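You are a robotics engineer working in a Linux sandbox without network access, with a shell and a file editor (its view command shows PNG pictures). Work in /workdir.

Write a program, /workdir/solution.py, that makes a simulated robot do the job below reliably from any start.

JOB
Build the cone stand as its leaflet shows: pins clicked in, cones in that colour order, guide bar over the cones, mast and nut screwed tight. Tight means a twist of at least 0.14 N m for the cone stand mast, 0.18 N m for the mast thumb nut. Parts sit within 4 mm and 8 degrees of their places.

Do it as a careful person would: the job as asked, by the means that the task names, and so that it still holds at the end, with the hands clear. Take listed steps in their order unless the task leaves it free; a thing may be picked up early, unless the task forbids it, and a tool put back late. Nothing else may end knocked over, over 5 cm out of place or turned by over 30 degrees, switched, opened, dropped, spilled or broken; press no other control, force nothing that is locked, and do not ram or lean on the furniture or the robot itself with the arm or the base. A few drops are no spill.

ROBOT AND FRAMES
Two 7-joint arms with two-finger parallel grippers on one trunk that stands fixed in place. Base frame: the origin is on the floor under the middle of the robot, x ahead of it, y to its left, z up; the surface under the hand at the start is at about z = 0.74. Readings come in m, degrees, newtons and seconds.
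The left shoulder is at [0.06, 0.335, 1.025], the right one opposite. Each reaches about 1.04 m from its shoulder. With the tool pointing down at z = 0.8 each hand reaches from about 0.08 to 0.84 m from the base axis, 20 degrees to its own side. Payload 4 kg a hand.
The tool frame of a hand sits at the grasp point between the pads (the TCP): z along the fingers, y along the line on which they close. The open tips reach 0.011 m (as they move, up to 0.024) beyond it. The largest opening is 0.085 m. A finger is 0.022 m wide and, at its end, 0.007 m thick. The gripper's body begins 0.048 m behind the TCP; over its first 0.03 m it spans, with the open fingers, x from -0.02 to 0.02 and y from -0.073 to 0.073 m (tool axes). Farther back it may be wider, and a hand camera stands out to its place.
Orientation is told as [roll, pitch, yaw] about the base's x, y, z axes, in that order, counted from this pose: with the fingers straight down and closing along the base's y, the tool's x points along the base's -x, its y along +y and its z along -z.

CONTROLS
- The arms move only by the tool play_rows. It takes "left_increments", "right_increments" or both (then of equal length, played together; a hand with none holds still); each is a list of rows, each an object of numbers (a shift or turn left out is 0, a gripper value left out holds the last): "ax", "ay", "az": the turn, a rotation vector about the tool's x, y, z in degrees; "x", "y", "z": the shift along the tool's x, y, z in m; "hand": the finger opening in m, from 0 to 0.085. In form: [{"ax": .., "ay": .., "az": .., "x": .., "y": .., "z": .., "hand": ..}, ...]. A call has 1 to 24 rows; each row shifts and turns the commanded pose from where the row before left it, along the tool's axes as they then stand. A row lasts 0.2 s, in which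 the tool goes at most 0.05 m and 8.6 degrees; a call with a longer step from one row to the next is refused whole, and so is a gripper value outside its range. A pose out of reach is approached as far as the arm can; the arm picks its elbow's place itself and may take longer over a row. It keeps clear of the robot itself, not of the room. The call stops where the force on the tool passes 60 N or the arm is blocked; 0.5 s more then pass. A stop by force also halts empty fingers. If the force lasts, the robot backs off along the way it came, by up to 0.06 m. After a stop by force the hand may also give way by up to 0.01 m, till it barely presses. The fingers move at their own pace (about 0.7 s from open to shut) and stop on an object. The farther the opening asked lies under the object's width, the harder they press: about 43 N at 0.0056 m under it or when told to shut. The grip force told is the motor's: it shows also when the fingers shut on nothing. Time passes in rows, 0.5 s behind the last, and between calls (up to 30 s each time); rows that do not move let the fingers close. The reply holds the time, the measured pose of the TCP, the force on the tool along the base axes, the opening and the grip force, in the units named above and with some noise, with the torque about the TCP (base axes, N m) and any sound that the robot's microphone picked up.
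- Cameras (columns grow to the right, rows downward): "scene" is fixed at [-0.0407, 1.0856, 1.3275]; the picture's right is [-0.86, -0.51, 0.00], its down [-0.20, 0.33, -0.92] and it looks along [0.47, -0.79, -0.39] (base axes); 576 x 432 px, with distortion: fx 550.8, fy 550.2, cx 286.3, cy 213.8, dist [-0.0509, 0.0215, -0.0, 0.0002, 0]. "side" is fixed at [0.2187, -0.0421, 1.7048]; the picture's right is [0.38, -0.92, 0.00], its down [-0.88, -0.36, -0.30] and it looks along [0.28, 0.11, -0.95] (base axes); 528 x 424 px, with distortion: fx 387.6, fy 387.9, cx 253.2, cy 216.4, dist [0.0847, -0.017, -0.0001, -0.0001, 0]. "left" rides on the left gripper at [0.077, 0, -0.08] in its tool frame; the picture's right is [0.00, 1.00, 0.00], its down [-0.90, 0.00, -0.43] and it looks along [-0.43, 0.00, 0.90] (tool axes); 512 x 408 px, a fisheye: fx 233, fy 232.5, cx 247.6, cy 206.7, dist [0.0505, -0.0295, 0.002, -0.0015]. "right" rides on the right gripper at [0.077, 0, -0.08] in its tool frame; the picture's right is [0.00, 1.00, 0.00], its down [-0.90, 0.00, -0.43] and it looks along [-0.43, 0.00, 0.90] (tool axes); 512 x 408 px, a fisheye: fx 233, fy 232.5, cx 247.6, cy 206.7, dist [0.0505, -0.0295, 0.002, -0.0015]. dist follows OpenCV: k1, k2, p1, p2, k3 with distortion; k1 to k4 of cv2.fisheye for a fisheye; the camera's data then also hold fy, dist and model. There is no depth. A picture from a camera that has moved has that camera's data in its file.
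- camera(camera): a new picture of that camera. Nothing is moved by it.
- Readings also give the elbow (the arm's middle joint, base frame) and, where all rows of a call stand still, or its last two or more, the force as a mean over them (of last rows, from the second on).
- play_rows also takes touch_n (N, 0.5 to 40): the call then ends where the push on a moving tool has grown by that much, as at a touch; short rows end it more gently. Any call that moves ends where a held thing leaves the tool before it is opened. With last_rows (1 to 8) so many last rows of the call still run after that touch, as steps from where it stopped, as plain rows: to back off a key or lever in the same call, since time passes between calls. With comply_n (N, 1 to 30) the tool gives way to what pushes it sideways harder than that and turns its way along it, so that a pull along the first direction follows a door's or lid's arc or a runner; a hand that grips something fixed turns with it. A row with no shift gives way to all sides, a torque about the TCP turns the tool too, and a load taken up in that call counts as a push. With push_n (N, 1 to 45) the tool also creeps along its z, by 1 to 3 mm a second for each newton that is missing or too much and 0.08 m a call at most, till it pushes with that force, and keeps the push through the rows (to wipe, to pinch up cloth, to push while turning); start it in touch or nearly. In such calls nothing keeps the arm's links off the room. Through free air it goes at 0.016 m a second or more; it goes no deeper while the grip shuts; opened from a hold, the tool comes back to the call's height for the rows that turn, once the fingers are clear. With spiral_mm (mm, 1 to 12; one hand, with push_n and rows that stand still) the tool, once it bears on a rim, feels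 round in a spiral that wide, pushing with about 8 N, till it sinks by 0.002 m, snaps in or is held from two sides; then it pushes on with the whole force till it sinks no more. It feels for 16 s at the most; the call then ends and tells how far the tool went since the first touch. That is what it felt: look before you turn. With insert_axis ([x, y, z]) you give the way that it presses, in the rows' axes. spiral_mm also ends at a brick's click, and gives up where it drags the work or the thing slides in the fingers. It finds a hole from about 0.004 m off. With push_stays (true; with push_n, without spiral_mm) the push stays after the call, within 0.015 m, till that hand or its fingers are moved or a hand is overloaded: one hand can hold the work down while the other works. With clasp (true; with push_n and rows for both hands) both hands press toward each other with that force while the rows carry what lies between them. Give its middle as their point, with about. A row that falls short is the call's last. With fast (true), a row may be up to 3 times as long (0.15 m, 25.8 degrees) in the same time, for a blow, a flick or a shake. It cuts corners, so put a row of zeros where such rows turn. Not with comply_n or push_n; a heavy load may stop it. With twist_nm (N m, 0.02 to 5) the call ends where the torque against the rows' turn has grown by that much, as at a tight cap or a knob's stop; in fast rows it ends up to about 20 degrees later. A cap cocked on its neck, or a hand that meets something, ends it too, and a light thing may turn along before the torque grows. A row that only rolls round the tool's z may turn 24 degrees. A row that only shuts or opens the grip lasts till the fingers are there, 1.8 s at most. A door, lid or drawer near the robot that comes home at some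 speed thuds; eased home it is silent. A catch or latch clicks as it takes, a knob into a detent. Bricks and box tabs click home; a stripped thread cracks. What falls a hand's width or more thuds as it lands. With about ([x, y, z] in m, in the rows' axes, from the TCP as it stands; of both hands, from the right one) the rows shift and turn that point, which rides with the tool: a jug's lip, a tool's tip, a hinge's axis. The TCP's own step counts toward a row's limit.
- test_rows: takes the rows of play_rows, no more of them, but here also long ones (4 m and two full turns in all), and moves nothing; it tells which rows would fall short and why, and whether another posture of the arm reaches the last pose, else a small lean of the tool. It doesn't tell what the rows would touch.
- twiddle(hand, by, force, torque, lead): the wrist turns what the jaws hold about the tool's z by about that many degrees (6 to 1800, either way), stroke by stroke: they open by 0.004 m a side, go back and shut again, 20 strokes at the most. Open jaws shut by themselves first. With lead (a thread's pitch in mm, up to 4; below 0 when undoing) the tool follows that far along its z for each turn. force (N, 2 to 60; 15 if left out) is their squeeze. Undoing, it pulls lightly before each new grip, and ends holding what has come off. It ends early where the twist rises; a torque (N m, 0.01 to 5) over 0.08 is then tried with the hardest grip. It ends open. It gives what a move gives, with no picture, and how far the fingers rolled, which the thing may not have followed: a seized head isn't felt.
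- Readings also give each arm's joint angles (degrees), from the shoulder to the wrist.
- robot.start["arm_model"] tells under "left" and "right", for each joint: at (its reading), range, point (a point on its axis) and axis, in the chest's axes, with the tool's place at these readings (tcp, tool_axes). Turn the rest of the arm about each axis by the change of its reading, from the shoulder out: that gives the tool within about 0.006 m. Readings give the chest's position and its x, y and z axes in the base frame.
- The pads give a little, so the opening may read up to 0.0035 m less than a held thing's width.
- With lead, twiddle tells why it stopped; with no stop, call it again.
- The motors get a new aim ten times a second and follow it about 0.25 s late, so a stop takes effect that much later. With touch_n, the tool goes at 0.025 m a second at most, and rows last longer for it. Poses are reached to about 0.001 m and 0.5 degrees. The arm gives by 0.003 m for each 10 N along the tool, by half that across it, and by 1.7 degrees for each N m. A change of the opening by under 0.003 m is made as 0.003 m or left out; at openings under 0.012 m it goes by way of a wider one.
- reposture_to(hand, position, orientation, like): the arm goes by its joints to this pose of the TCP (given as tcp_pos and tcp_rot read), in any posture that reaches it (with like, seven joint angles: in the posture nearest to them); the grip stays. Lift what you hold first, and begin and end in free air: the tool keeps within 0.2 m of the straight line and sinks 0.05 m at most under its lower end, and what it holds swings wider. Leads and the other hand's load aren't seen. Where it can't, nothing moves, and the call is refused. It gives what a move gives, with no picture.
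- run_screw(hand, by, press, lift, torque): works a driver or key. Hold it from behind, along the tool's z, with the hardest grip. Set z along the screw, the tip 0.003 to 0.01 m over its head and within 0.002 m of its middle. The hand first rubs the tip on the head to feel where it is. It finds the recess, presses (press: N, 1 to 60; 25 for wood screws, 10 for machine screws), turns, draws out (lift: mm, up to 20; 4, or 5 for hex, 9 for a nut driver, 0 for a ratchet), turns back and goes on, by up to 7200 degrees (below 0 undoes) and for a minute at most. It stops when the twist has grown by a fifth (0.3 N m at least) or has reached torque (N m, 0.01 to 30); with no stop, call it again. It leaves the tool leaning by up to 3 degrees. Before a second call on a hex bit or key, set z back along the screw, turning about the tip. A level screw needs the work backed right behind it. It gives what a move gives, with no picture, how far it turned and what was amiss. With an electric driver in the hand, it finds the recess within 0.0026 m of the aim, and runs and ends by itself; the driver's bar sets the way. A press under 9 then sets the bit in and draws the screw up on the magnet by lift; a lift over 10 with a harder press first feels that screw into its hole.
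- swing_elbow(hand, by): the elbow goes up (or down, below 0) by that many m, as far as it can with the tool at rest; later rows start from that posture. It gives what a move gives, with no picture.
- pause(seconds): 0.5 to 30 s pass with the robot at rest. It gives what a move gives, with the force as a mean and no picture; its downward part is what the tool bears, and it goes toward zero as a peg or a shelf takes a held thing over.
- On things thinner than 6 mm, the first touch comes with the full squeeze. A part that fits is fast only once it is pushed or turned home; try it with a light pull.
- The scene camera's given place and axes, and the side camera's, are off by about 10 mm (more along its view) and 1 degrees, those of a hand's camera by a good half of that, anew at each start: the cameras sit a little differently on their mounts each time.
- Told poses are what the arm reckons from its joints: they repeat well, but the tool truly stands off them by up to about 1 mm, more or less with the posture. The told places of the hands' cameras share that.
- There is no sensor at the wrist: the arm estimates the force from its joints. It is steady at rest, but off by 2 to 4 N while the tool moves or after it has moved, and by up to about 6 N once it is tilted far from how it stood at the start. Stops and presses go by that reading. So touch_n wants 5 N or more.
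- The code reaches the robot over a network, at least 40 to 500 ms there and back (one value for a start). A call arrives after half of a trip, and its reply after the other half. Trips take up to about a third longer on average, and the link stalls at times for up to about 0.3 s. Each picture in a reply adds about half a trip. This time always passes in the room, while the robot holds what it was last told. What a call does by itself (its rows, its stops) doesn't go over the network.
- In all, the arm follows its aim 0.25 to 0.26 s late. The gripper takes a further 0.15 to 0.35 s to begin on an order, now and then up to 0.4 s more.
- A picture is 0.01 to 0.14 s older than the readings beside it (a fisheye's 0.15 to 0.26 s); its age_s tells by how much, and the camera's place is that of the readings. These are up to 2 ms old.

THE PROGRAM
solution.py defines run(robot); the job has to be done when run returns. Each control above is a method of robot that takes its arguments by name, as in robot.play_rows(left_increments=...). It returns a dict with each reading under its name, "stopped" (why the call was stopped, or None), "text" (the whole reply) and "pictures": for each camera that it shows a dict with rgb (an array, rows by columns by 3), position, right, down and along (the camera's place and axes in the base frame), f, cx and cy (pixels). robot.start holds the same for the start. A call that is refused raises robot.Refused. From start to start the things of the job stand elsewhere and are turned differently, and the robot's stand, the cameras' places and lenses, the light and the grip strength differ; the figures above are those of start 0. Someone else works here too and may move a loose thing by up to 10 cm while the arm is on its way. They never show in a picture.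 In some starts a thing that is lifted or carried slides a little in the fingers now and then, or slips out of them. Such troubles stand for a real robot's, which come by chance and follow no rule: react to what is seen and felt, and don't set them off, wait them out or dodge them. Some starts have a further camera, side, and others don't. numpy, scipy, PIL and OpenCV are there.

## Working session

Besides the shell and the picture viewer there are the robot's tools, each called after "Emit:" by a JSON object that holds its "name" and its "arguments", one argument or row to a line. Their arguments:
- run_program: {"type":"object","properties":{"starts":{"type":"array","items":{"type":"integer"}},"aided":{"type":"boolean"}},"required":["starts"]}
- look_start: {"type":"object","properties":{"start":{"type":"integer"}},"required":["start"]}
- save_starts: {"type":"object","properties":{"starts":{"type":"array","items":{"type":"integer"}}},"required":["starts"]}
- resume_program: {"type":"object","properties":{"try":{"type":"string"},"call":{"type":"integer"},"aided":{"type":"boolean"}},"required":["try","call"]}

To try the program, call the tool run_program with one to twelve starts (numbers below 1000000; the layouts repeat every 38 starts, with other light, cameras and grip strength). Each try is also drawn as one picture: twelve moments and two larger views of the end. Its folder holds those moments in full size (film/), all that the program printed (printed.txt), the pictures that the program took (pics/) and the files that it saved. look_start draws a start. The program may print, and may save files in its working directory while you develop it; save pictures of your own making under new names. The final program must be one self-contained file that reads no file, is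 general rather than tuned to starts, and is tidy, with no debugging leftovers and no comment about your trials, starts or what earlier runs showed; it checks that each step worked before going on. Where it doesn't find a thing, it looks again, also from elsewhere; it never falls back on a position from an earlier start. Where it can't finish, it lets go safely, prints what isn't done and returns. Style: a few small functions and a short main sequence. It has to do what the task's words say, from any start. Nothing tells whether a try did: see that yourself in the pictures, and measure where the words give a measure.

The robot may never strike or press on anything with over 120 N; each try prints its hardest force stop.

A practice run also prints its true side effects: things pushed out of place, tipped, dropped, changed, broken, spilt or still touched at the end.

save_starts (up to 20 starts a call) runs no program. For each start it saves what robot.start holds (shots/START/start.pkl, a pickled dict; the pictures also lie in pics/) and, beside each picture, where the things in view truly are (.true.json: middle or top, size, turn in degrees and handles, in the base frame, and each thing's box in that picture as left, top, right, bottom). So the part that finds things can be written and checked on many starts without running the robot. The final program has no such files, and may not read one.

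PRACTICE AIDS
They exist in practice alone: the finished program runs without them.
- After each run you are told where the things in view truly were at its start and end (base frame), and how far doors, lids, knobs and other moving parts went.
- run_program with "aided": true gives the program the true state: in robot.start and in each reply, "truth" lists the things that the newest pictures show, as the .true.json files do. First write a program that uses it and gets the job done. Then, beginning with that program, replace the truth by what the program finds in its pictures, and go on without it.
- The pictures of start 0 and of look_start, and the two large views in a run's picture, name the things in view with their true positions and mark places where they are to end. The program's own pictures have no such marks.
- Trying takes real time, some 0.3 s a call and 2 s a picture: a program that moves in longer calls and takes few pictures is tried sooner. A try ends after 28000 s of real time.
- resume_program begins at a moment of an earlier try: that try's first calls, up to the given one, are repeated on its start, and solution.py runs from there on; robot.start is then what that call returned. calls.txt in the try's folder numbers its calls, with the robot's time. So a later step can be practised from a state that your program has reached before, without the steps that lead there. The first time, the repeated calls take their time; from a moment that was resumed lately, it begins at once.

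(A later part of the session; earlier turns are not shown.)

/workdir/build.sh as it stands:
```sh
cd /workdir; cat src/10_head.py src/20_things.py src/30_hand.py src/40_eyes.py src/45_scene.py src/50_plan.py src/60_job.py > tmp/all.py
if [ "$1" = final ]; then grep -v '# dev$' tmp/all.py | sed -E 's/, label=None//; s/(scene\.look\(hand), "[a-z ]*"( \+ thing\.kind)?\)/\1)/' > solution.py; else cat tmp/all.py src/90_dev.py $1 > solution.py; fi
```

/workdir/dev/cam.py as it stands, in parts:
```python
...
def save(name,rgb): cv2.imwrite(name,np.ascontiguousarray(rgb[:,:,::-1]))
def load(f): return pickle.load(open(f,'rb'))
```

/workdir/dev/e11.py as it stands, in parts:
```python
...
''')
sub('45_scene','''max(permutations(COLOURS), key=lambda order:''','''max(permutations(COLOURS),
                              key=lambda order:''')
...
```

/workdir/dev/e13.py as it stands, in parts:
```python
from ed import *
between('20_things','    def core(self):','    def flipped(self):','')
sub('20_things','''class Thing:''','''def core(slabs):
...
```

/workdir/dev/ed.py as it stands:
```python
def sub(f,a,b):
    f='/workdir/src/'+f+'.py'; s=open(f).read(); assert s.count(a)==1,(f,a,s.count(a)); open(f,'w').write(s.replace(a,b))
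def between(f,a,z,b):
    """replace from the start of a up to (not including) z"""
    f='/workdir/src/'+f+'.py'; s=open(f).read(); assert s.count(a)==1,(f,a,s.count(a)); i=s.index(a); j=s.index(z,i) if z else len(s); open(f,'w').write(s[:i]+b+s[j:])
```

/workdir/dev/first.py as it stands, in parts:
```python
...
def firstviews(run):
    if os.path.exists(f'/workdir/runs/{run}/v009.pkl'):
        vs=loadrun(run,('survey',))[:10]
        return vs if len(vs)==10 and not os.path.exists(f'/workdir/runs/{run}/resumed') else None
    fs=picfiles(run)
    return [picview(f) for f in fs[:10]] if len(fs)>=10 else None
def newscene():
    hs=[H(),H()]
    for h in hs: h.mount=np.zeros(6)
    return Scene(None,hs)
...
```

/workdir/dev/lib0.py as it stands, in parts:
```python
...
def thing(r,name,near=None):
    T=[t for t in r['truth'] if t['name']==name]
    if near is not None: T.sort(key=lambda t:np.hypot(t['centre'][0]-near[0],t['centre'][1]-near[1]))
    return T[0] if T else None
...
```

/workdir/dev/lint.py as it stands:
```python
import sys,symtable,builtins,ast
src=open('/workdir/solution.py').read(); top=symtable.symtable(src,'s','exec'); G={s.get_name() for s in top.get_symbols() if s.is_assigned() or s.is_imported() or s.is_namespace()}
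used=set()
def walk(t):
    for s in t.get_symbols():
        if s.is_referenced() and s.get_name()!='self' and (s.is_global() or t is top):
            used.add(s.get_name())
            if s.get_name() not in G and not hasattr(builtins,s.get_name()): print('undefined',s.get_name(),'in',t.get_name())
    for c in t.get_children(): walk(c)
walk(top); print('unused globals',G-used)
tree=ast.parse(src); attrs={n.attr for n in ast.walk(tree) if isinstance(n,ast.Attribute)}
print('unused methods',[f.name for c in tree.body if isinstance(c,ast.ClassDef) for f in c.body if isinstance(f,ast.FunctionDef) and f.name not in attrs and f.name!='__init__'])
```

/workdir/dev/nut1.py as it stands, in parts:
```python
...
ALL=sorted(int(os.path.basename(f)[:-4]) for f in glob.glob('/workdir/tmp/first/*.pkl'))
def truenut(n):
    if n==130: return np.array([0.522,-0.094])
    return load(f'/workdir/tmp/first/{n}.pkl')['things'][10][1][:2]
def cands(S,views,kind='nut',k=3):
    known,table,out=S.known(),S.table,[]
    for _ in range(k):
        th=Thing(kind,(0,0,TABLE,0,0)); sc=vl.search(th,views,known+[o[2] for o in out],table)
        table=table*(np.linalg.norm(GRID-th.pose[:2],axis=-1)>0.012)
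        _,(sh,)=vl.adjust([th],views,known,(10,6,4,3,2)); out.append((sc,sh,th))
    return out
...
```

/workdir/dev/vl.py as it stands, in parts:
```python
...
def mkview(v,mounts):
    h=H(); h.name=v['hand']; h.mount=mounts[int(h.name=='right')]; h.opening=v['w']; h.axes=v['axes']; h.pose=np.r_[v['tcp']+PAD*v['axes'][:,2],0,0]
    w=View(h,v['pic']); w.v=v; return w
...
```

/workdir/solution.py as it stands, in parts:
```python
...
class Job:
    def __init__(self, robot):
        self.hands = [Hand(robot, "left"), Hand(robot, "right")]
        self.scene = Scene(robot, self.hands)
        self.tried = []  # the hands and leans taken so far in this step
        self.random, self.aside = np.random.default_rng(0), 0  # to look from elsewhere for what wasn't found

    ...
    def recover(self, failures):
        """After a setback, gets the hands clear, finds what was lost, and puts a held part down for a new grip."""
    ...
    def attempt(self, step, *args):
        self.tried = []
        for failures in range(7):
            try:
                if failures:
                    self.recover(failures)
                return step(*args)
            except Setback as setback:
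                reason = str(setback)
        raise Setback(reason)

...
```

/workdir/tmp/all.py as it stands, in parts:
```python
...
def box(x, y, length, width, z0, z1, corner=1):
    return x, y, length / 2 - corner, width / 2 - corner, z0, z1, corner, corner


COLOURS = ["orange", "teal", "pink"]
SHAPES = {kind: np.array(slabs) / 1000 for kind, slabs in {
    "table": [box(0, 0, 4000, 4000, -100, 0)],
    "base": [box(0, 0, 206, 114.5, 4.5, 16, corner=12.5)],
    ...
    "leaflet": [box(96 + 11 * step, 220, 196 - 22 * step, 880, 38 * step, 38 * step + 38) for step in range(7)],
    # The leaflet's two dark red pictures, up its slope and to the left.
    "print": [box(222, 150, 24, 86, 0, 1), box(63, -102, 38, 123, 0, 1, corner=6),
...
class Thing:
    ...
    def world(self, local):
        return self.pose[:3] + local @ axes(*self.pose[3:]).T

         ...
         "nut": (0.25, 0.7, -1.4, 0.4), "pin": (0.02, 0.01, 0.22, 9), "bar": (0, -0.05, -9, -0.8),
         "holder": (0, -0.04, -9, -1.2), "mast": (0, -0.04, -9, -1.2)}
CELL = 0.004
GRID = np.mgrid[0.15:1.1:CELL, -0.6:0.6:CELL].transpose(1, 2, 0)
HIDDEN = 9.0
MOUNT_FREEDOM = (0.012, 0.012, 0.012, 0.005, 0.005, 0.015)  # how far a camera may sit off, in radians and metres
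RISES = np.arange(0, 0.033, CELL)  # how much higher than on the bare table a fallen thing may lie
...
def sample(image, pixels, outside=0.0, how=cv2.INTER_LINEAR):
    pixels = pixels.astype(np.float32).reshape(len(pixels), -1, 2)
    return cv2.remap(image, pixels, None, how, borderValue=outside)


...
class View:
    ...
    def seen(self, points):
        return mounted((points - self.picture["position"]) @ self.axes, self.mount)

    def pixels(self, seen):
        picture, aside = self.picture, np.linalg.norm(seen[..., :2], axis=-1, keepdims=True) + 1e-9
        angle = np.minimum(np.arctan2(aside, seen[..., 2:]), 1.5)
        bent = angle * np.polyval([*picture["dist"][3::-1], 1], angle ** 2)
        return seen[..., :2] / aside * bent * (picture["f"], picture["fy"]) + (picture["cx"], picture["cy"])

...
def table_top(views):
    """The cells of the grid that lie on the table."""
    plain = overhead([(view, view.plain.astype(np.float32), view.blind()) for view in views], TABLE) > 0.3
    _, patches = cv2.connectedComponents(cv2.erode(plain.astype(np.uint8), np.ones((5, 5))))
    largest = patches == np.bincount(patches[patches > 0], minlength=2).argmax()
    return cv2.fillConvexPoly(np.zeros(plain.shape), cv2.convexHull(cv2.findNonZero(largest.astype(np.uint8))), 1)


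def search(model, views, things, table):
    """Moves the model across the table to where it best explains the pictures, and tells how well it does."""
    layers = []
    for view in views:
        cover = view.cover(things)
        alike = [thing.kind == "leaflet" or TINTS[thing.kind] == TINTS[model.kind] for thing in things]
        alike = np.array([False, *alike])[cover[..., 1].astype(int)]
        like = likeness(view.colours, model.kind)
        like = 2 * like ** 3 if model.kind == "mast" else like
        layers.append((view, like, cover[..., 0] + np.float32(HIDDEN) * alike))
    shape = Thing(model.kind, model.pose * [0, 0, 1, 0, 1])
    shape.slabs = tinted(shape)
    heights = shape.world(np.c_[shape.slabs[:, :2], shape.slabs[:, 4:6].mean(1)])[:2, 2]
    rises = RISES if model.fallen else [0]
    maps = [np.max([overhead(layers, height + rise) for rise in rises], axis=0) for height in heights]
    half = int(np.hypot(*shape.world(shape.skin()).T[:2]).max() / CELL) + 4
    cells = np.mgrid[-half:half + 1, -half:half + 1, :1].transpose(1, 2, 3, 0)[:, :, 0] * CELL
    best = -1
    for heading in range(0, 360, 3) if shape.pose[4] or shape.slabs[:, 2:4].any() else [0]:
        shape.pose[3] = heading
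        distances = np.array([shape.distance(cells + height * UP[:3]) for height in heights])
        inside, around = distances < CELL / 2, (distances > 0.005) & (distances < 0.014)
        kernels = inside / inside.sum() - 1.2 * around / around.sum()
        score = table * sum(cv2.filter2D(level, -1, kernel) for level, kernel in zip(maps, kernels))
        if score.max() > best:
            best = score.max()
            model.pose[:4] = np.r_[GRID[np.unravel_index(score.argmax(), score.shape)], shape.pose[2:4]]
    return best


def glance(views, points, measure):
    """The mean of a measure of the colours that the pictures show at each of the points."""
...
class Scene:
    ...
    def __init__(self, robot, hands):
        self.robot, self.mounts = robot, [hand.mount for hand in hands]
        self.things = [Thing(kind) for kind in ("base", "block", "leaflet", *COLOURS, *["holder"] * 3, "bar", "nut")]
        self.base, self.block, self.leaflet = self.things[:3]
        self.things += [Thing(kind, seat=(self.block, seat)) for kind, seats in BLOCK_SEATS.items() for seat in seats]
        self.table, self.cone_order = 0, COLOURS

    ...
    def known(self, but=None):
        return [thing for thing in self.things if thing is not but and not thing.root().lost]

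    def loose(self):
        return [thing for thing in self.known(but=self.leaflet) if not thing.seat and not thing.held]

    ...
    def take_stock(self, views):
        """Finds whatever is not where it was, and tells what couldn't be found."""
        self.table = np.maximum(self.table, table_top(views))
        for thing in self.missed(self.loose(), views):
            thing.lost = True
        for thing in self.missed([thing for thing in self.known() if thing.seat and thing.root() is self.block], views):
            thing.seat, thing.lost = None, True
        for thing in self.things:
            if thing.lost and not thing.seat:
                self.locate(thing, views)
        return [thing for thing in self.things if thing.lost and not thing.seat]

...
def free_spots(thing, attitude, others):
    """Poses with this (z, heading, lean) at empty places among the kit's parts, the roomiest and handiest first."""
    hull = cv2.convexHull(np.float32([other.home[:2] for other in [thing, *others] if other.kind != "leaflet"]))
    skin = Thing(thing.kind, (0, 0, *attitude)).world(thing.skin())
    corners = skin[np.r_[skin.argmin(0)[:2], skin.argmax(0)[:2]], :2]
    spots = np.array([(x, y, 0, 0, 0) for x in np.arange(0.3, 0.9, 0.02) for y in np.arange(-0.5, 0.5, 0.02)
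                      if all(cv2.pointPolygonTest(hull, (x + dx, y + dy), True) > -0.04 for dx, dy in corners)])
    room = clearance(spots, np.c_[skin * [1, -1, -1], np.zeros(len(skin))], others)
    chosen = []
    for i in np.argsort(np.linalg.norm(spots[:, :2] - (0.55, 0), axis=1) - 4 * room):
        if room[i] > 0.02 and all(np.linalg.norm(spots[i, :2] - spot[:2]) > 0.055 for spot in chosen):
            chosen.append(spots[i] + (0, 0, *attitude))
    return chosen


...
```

View /workdir/tmp/fr.png

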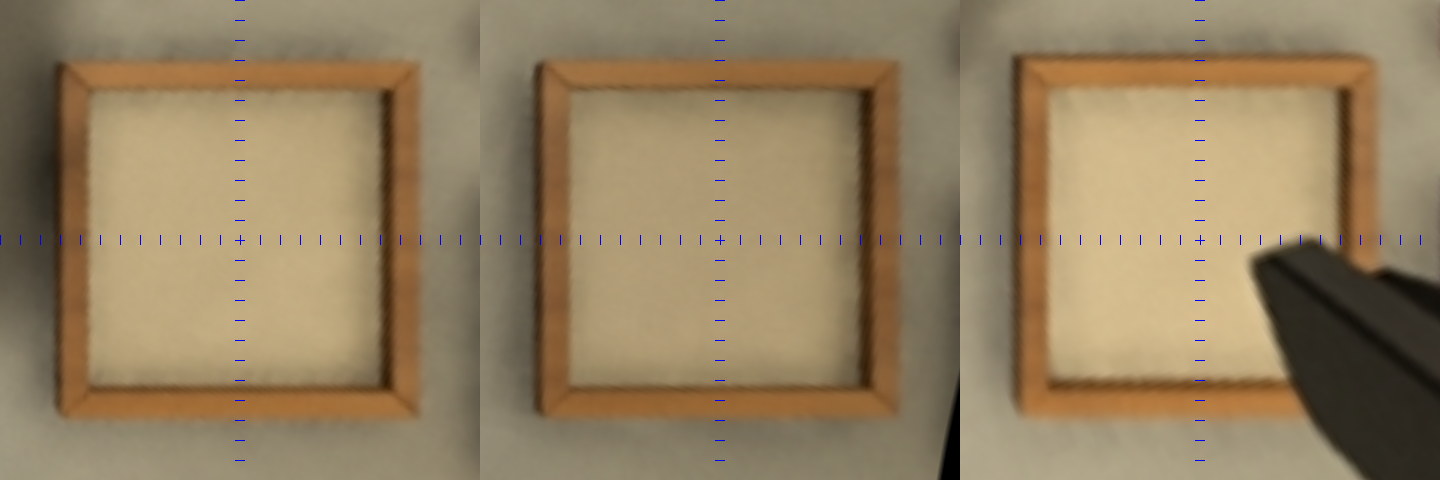

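```bash
cd /workdir; cp -r src old/src_ctx8b; cat > dev/e82.py <<'E'
from ed import *
sub('20_things','''    # The leaflet's two dark''','''    # The wooden frame of another kit, which may lie beside this one and looks much like the nut at its corners.
    "frame": [box(0, y, 179, 14, 0, 18) for y in (-82.5, 82.5)] + [box(x, 0, 14, 179, 0, 18) for x in (-82.5, 82.5)],
    # The leaflet's two dark''')
sub('20_things','''COLOURS = ["orange", "teal", "pink"]
''','''COLOURS = ["orange", "teal", "pink"]
SCENERY = ["leaflet", "frame"]
''')
sub('40_eyes','''"holder": (0, -0.04, -9, -1.2), "mast": (0, -0.04, -9, -1.2)}''','''"holder": (0, -0.04, -9, -1.2), "mast": (0, -0.04, -9, -1.2), "frame": (0.4, 0.5, -1.0, 0)}''')
sub('40_eyes','''alike = [thing.kind == "leaflet" or''','''alike = [thing.kind in SCENERY or''')
sub('45_scene','''("base", "block", "leaflet", *COLOURS,''','''("base", "block", *SCENERY, *COLOURS,''')
sub('45_scene','''        return [thing for thing in self.known(but=self.leaflet) if not thing.seat and not thing.held]''','''        return [thing for thing in self.known() if thing.kind not in SCENERY and not thing.seat and not thing.held]''')
sub('45_scene','''        return [thing for thing in self.things if thing.lost and not thing.seat]''','''        return [thing for thing in self.things if thing.lost and not thing.seat and thing.kind != "frame"]''')
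sub('50_plan','''if other.kind != "leaflet"]))''','''if other.kind not in SCENERY]))''')
E
./py e82.py; cat > dev/fr2.py <<'E'
from nut1 import *
def old(n):
    c=load(f'/workdir/tmp/first/{n}.pkl'); S=newscene()
    for m,v in zip(S.mounts,c['mounts']): m[:]=v
    for t,(k,p,l) in zip([t for t in S.things if t.kind!='frame'],c['things']): t.pose=p.copy(); t.lost=l; t.home=p.copy()
    S.table=c['table']
    return S,[mkview(v,S.mounts) for v in firstviews(c['run'])]
if __name__=='__main__':
  for n in ALL[int(sys.argv[1])::2]:
    S,views=old(n); fr,nut=S.things[3],S.things[11]; p=truenut(n)
    rest=S.things[4:12]
    for t in rest: t.lost=True
    t0=time.time(); o=cands(S,views,'frame',2); dt=time.time()-t0
    fr.pose=o[0][2].pose; fr.lost=False
    for t in rest[:-1]: t.lost=False
    pts=fr.world(np.array([(0,.0825,.018),(0,-.0825,.018),(.0825,0,.018),(-.0825,0,.018)]))
    tint=[glance(views[:5] if fr.pose[1]>0 else views[5:],pts,lambda c:c[...,i]).mean() for i in range(3)]
    out=cands(S,views,k=2)
    T=[o for o in out if np.linalg.norm(o[2].pose[:2]-p)<0.008]; F=[o for o in out if o not in T]
    f=max(F,key=lambda o:o[0]*o[1])
    print(n,'frame %.2f %.2f'%o[0][:2],'%.3f %.3f %.0f'%(*fr.pose[:2],(fr.pose[3]+45)%90-45),'2nd %.2f %.2f'%o[1][:2],'tint %.2f %.2f %.1f'%tuple(tint),'nut','%.2f %.2f'%T[0][:2] if T else '- -','false %.2f %.2f'%f[:2],f[2].pose[:2].round(2),flush=True)
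E
export OMP_NUM_THREADS=1 OPENBLAS_NUM_THREADS=1; time (./py fr2.py 0 > tmp/f0.txt &  ./py fr2.py 1 > tmp/f1.txt; wait); cat tmp/f0.txt tmp/f1.txt | sort -k3 -n > tmp/f.txt; head -14 tmp/f.txt; echo; tail -3 tmp/f.txt; echo; sort -k19 -n -r tmp/f.txt | head -8; grep ^130 tmp/f.txt; awk '{print $5,$6,$7}' tmp/f.txt | sort | tr '\n' ';'
```

```text
126 frame 0.24 0.66 0.595 0.540 -0 2nd 0.06 0.29 tint 0.13 0.15 -0.1 nut 0.45 0.81 false 0.07 0.29 [ 1.   -0.14]
118 frame 0.27 0.62 0.596 0.539 -0 2nd 0.06 0.28 tint 0.17 0.21 -0.2 nut 0.27 0.63 false 0.10 0.28 [ 1.   -0.08]
101 frame 0.28 0.67 0.596 0.539 -0 2nd 0.06 0.30 tint 0.09 0.10 -0.1 nut 0.49 0.76 false 0.05 0.24 [ 1.  -0.1]
38 frame 0.28 0.69 0.595 0.539 -0 2nd 0.06 0.29 tint 0.19 0.21 -0.2 nut 0.57 0.86 false 0.06 0.29 [ 1.   -0.14]
84 frame 0.28 0.70 0.595 0.538 -0 2nd 0.06 0.28 tint 0.09 0.11 -0.1 nut 0.56 0.80 false 0.06 0.26 [ 1.   -0.12]
114 frame 0.29 0.74 0.594 0.538 -0 2nd 0.06 0.28 tint 0.17 0.20 -0.3 nut 0.60 0.91 false 0.05 0.24 [ 1.   -0.09]
116 frame 0.29 0.75 0.647 0.536 -0 2nd 0.07 0.08 tint 0.17 0.20 -0.3 nut 0.60 0.92 false 0.07 0.30 [ 1.05 -0.1 ]
78 frame 0.29 0.66 0.645 0.538 -0 2nd 0.07 0.19 tint 0.16 0.18 -0.2 nut 0.59 0.88 false 0.06 0.31 [ 1.05 -0.1 ]
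88 frame 0.29 0.69 0.595 0.539 -0 2nd 0.06 0.29 tint 0.18 0.21 -0.2 nut 0.57 0.85 false 0.06 0.24 [ 1.  -0.1]
122 frame 0.30 0.72 0.594 0.538 0 2nd 0.07 0.30 tint 0.18 0.23 -0.2 nut 0.57 0.85 false 0.07 0.23 [ 1.   -0.09]
131 frame 0.32 0.67 0.646 0.489 -0 2nd 0.09 0.18 tint 0.14 0.13 -0.1 nut 0.55 0.86 false 0.11 0.30 [ 1.05 -0.15]
105 frame 0.34 0.68 0.596 0.489 -0 2nd 0.08 0.30 tint 0.16 0.18 -0.2 nut 0.52 0.90 false 0.07 0.23 [ 1.   -0.12]
128 frame 0.35 0.64 0.646 0.490 -0 2nd 0.08 0.15 tint 0.15 0.17 -0.2 nut 0.54 0.77 false 0.09 0.28 [ 1.05 -0.15]
86 frame 0.35 0.62 0.595 0.438 -0 2nd 0.06 0.27 tint 0.19 0.18 -0.2 nut 0.56 0.77 false 0.12 0.29 [ 1.   -0.18]

92 frame 0.43 0.69 0.594 0.385 -0 2nd 0.06 0.12 tint 0.28 0.33 -0.3 nut 0.32 0.60 false 0.17 0.37 [ 1.   -0.27]
98 frame 0.43 0.67 0.595 0.436 -0 2nd 0.05 0.28 tint 0.23 0.27 -0.2 nut 0.40 0.75 false 0.14 0.31 [ 1.   -0.21]
91 frame 0.44 0.71 0.696 0.388 0 2nd 0.14 0.25 tint 0.27 0.33 -0.4 nut 0.59 0.93 false 0.22 0.34 [ 1.1 -0.2]

91 frame 0.44 0.71 0.696 0.388 0 2nd 0.14 0.25 tint 0.27 0.33 -0.4 nut 0.59 0.93 false 0.22 0.34 [ 1.1 -0.2]
92 frame 0.43 0.69 0.594 0.385 -0 2nd 0.06 0.12 tint 0.28 0.33 -0.3 nut 0.32 0.60 false 0.17 0.37 [ 1.   -0.27]
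66 frame 0.43 0.69 0.646 0.336 0 2nd 0.10 0.20 tint 0.28 0.34 -0.3 nut 0.54 0.78 false 0.16 0.43 [ 1.05 -0.3 ]
98 frame 0.43 0.67 0.595 0.436 -0 2nd 0.05 0.28 tint 0.23 0.27 -0.2 nut 0.40 0.75 false 0.14 0.31 [ 1.   -0.21]
124 frame 0.38 0.64 0.596 0.435 -0 2nd 0.06 0.23 tint 0.22 0.24 -0.3 nut 0.54 0.79 false 0.14 0.29 [ 1.   -0.18]
106 frame 0.39 0.70 0.645 0.386 -0 2nd 0.11 0.17 tint 0.25 0.33 -0.2 nut 0.55 0.79 false 0.14 0.33 [ 1.05 -0.28]
89 frame 0.38 0.67 0.595 0.489 -0 2nd 0.06 0.30 tint 0.16 0.20 -0.2 nut 0.56 0.76 false 0.13 0.30 [ 1.   -0.15]
83 frame 0.43 0.71 0.595 0.385 -0 2nd 0.05 0.23 tint 0.26 0.33 -0.3 nut 0.59 0.90 false 0.13 0.30 [ 1.   -0.19]
130 frame 0.39 0.70 0.596 0.387 -0 2nd 0.06 0.10 tint 0.25 0.31 -0.2 nut 0.20 0.42 false 0.10 0.31 [ 1.   -0.27]
0.593 0.336 0;0.594 0.385 -0;0.594 0.386 -0;0.594 0.436 -0;0.594 0.487 0;0.594 0.490 -0;0.594 0.538 -0;0.594 0.538 0;0.595 0.335 -0;0.595 0.385 -0;0.595 0.385 -0;0.595 0.385 -0;0.595 0.385 -0;0.595 0.386 0;0.595 0.386 0;0.595 0.387 -0;0.595 0.436 -0;0.595 0.438 -0;0.595 0.438 -0;0.595 0.489 -0;0.595 0.489 -0;0.595 0.538 -0;0.595 0.539 -0;0.595 0.539 -0;0.595 0.540 -0;0.596 0.386 -0;0.596 0.387 -0;0.596 0.435 -0;0.596 0.438 -0;0.596 0.438 0;0.596 0.489 -0;0.596 0.539 -0;0.596 0.539 -0;0.597 0.487 -0;0.605 -0.335 0;0.605 -0.336 -0;0.645 0.336 0;0.645 0.386 -0;0.645 0.386 -0;0.645 0.538 -0;0.646 0.336 0;0.646 0.388 -0;0.646 0.487 -0;0.646 0.488 -0;0.646 0.489 -0;0.646 0.489 -0;0.646 0.489 -0;0.646 0.490 -0;0.646 0.490 -0;0.647 0.386 -0;0.647 0.488 -0;0.647 0.536 -0;0.648 0.489 -0;0.696 0.388 0;0.697 0.386 -0;
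real	3m49.167s
user	7m22.123s
sys	0m1.100s
```

```bash
cd /workdir; cat > dev/fr3.py <<'E'
from fr2 import *
rows=[]
for n,p in ((91,(1.1,-.2)),(92,(1,-.27)),(66,(1.05,-.3))):
    S,views=old(n); ims=[]
    for w in (views[8],views[7],views[6]):
        px=w.pixels(w.seen(np.dstack([GRID,np.full(GRID.shape[:2],0.74)])))
        im=sample(w.picture['rgb'],px).copy()
        cs,_=cv2.findContours(S.table.astype(np.uint8),0,1); cv2.drawContours(im,cs,-1,(0,255,0))
        cv2.circle(im,(int((p[1]+.6)/CELL),int((p[0]-.15)/CELL)),5,(255,0,255))
        ims.append(im)
    rows.append(np.hstack(ims))
save('/workdir/tmp/fr.png',np.vstack(rows))
E
./py fr3.py
```

```text
(no output)
```

View /workdir/tmp/fr.png

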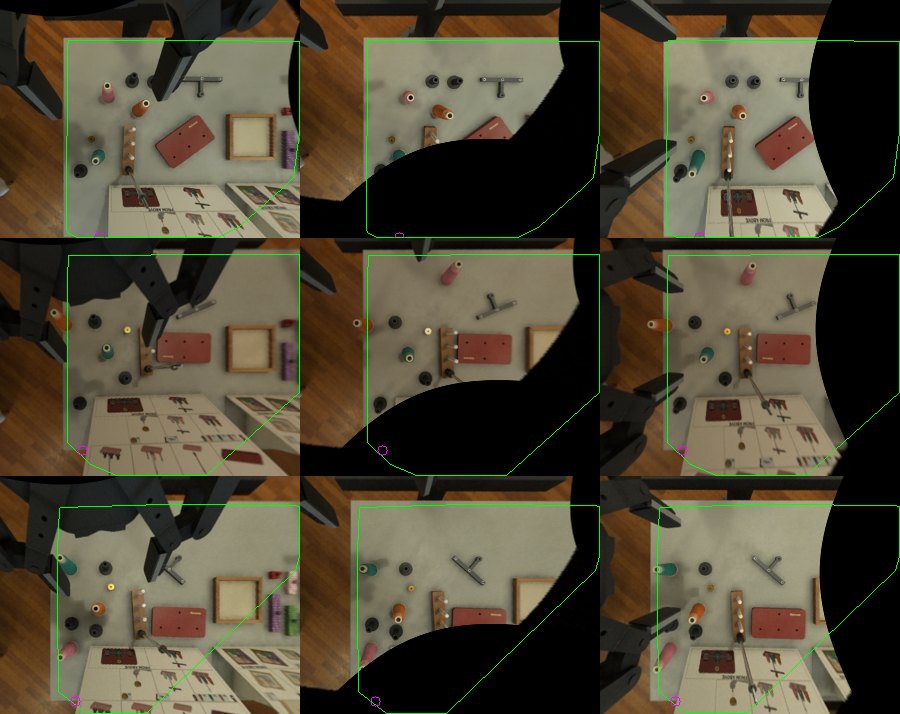

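```bash
cd /workdir; cat > dev/e83.py <<'E'
from ed import *
sub('40_eyes','''    """The cells of the grid that lie on the table."""''','''    """The cells of the grid that lie on the table and within reach."""''')
sub('40_eyes','''    return cv2.fillConvexPoly(np.zeros(plain.shape), cv2.convexHull(cv2.findNonZero(largest.astype(np.uint8))), 1)
''','''    corners = cv2.boxPoints(cv2.minAreaRect(cv2.findNonZero(largest.astype(np.uint8))))
    return cv2.fillConvexPoly(np.zeros(plain.shape), corners.round().astype(np.int32), 1) * (GRID[..., 0] < REACH)
''')
sub('40_eyes','''HIDDEN = 9.0
''','''REACH = 0.95
HIDDEN = 9.0
''')
E
./py e83.py; cat > dev/all1.py <<'E'
# whole first survey on all cached starts; compare with the cached finds
from nut1 import *
os.makedirs('/workdir/tmp/masks',exist_ok=True)
for n in ALL[int(sys.argv[1])::2]:
    c=load(f'/workdir/tmp/first/{n}.pkl'); S=newscene(); views=[mkview(v,S.mounts) for v in firstviews(c['run'])]
    log=[]; vl.note=lambda *a:log.append(a)
    miss=S.take_stock(views)
    ref=[(k,p) for k,p,l in c['things']]; ref[10]=('nut',np.r_[truenut(n),0,0,0])
    worst=max(min(np.linalg.norm(t.pose[:2]-p[:2]) for k,p in ref if k==t.kind) for t in S.things if t.kind!='frame')
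    nc=sum('candidate' in a[0] for a in log)
    x,y=GRID[S.table>0].T
    print(n,[t.kind for t in miss],'frame',not S.things[3].lost,'worst %.1f'%(worst*1e3),'cands',nc,''.join(c[0] for c in S.cone_order),'fill %.2f'%((S.table>0).sum()*CELL**2/(np.ptp(x)+CELL)/(np.ptp(y)+CELL)),'x %.2f y %.2f %.2f'%(x.min(),y.min(),y.max()),flush=True)
E
export OMP_NUM_THREADS=1 OPENBLAS_NUM_THREADS=1; time (./py all1.py 0 > tmp/f0.txt &  ./py all1.py 1 > tmp/f1.txt; wait); cat tmp/f0.txt tmp/f1.txt | sort -n | sed 's/frame //; s/worst //; s/cands //; s/fill //' | paste - - 
```

```text
38 [] True 0.0 12 otp 1.00 x 0.21 y -0.18 0.60	66 [] True 0.0 12 otp 1.00 x 0.26 y -0.37 0.60
71 [] True 0.0 12 otp 0.99 x 0.17 y -0.60 0.39	77 [] True 0.0 12 otp 0.99 x 0.21 y -0.30 0.60
78 [] True 0.0 12 otp 1.00 x 0.25 y -0.19 0.60	79 [] True 0.0 12 otp 1.00 x 0.20 y -0.34 0.60
82 [] True 0.0 12 otp 1.00 x 0.26 y -0.33 0.60	83 [] True 0.0 12 otp 1.00 x 0.20 y -0.34 0.60
84 [] True 0.0 12 otp 1.00 x 0.21 y -0.18 0.60	85 [] True 0.0 12 otp 0.99 x 0.21 y -0.24 0.60
86 [] True 0.0 12 otp 1.00 x 0.20 y -0.29 0.60	87 [] True 0.0 12 otp 1.00 x 0.25 y -0.24 0.60
88 [] True 0.0 12 otp 1.00 x 0.21 y -0.18 0.60	89 [] True 0.0 12 otp 1.00 x 0.21 y -0.24 0.60
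90 [] True 0.0 12 otp 1.00 x 0.26 y -0.24 0.60	91 [] True 0.0 12 otp 1.00 x 0.31 y -0.34 0.60
92 [] True 0.0 15 otp 1.00 x 0.21 y -0.33 0.60	93 [] True 0.0 12 otp 1.00 x 0.25 y -0.24 0.60
94 [] True 0.0 12 otp 1.00 x 0.21 y -0.34 0.60	97 [] True 0.0 12 otp 1.00 x 0.21 y -0.34 0.60
98 [] True 0.0 12 otp 1.00 x 0.21 y -0.29 0.60	99 [] True 0.0 12 otp 1.00 x 0.25 y -0.34 0.60
100 [] True 0.0 12 otp 1.00 x 0.20 y -0.38 0.60	101 [] True 0.0 12 otp 1.00 x 0.21 y -0.19 0.60
102 [] True 0.0 12 otp 1.00 x 0.20 y -0.24 0.60	103 [] True 0.0 12 otp 1.00 x 0.25 y -0.39 0.60
105 [] True 0.0 12 otp 1.00 x 0.21 y -0.24 0.60	106 [] True 0.0 12 otp 1.00 x 0.26 y -0.34 0.60
107 [] True 0.0 15 otp 1.00 x 0.21 y -0.34 0.60	108 [] True 0.0 12 otp 1.00 x 0.21 y -0.40 0.60
109 [] True 0.0 12 otp 1.00 x 0.22 y -0.60 0.39	110 [] True 0.0 12 otp 0.99 x 0.21 y -0.34 0.60
111 [] True 0.0 12 otp 1.00 x 0.26 y -0.24 0.60	112 [] True 0.0 12 otp 1.00 x 0.26 y -0.24 0.60
113 [] True 0.0 12 otp 1.00 x 0.26 y -0.23 0.60	114 [] True 0.0 12 otp 0.99 x 0.21 y -0.19 0.60
115 [] True 0.0 12 otp 1.00 x 0.20 y -0.29 0.60	116 [] True 0.0 12 otp 0.99 x 0.26 y -0.19 0.60
117 [] True 0.0 12 otp 1.00 x 0.21 y -0.34 0.60	118 [] True 0.0 12 otp 1.00 x 0.21 y -0.18 0.60
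119 [] True 0.0 12 otp 1.00 x 0.21 y -0.28 0.60	120 [] True 0.0 12 otp 1.00 x 0.25 y -0.34 0.60
121 [] True 0.0 12 otp 1.00 x 0.21 y -0.33 0.60	122 [] True 0.0 12 otp 1.00 x 0.21 y -0.19 0.60
123 [] True 0.0 12 otp 1.00 x 0.21 y -0.24 0.60	124 [] True 0.0 12 otp 0.99 x 0.21 y -0.28 0.60
125 [] True 0.0 12 otp 1.00 x 0.26 y -0.23 0.60	126 [] True 0.0 12 otp 1.00 x 0.21 y -0.19 0.60
127 [] True 0.0 12 otp 1.00 x 0.21 y -0.24 0.60	128 [] True 0.0 12 otp 0.99 x 0.26 y -0.24 0.60
129 [] True 0.0 12 otp 1.00 x 0.31 y -0.34 0.60	130 [] True 1.3 18 otp 1.00 x 0.21 y -0.34 0.60
131 [] True 0.0 12 otp 1.00 x 0.26 y -0.24 0.60	132 [] True 0.0 12 otp 0.99 x 0.21 y -0.34 0.60
133 [] True 0.0 15 otp 1.00 x 0.21 y -0.34 0.60	
real	9m4.661s
user	17m13.462s
sys	0m1.516s
```

```bash
cd /workdir; cat > dev/e84.py <<'E'
from ed import *
sub('60_job','''                if failures:
                    self.recover(failures)
''','''                if failures:
                    print(f"Trying again because {reason}.")
                    self.recover(failures)
''')
sub('60_job','''        self.tried = []
        for failures in range(7):''','''        self.tried, reason = [], None
        for failures in range(7):''')
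E
./py e84.py; sh build.sh final; ./py lint.py; awk 'length>121' solution.py; grep -nE 'note\(|record\(|# dev|truth|open\(|label' solution.py; cp solution.py old/final_b.py; diff old/final_a.py solution.py
```

```text
unused globals {'run'}
unused methods []
48a49
> SCENERY = ["leaflet", "frame"]
58a60,61
>     # The wooden frame of another kit, which may lie beside this one and looks much like the nut at its corners.
>     "frame": [box(0, y, 179, 14, 0, 18) for y in (-82.5, 82.5)] + [box(x, 0, 14, 179, 0, 18) for x in (-82.5, 82.5)],
340c343
<          "holder": (0, -0.04, -9, -1.2), "mast": (0, -0.04, -9, -1.2)}
---
>          "holder": (0, -0.04, -9, -1.2), "mast": (0, -0.04, -9, -1.2), "frame": (0.4, 0.5, -1.0, 0)}
342a346
> REACH = 0.95
447c451
<     """The cells of the grid that lie on the table."""
---
>     """The cells of the grid that lie on the table and within reach."""
451c455,456
<     return cv2.fillConvexPoly(np.zeros(plain.shape), cv2.convexHull(cv2.findNonZero(largest.astype(np.uint8))), 1)
---
>     corners = cv2.boxPoints(cv2.minAreaRect(cv2.findNonZero(largest.astype(np.uint8))))
>     return cv2.fillConvexPoly(np.zeros(plain.shape), corners.round().astype(np.int32), 1) * (GRID[..., 0] < REACH)
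459c464
<         alike = [thing.kind == "leaflet" or TINTS[thing.kind] == TINTS[model.kind] for thing in things]
---
>         alike = [thing.kind in SCENERY or TINTS[thing.kind] == TINTS[model.kind] for thing in things]
609c614
<         self.things = [Thing(kind) for kind in ("base", "block", "leaflet", *COLOURS, *["holder"] * 3, "bar", "nut")]
---
>         self.things = [Thing(kind) for kind in ("base", "block", *SCENERY, *COLOURS, *["holder"] * 3, "bar", "nut")]
623c628
<         return [thing for thing in self.known(but=self.leaflet) if not thing.seat and not thing.held]
---
>         return [thing for thing in self.known() if thing.kind not in SCENERY and not thing.seat and not thing.held]
721c726
<         return [thing for thing in self.things if thing.lost and not thing.seat]
---
>         return [thing for thing in self.things if thing.lost and not thing.seat and thing.kind != "frame"]
909c914
<     hull = cv2.convexHull(np.float32([other.home[:2] for other in [thing, *others] if other.kind != "leaflet"]))
---
>     hull = cv2.convexHull(np.float32([other.home[:2] for other in [thing, *others] if other.kind not in SCENERY]))
1367c1372
<         self.tried = []
---
>         self.tried, reason = [], None
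1370a1376
>                     print(f"Trying again because {reason}.")
```

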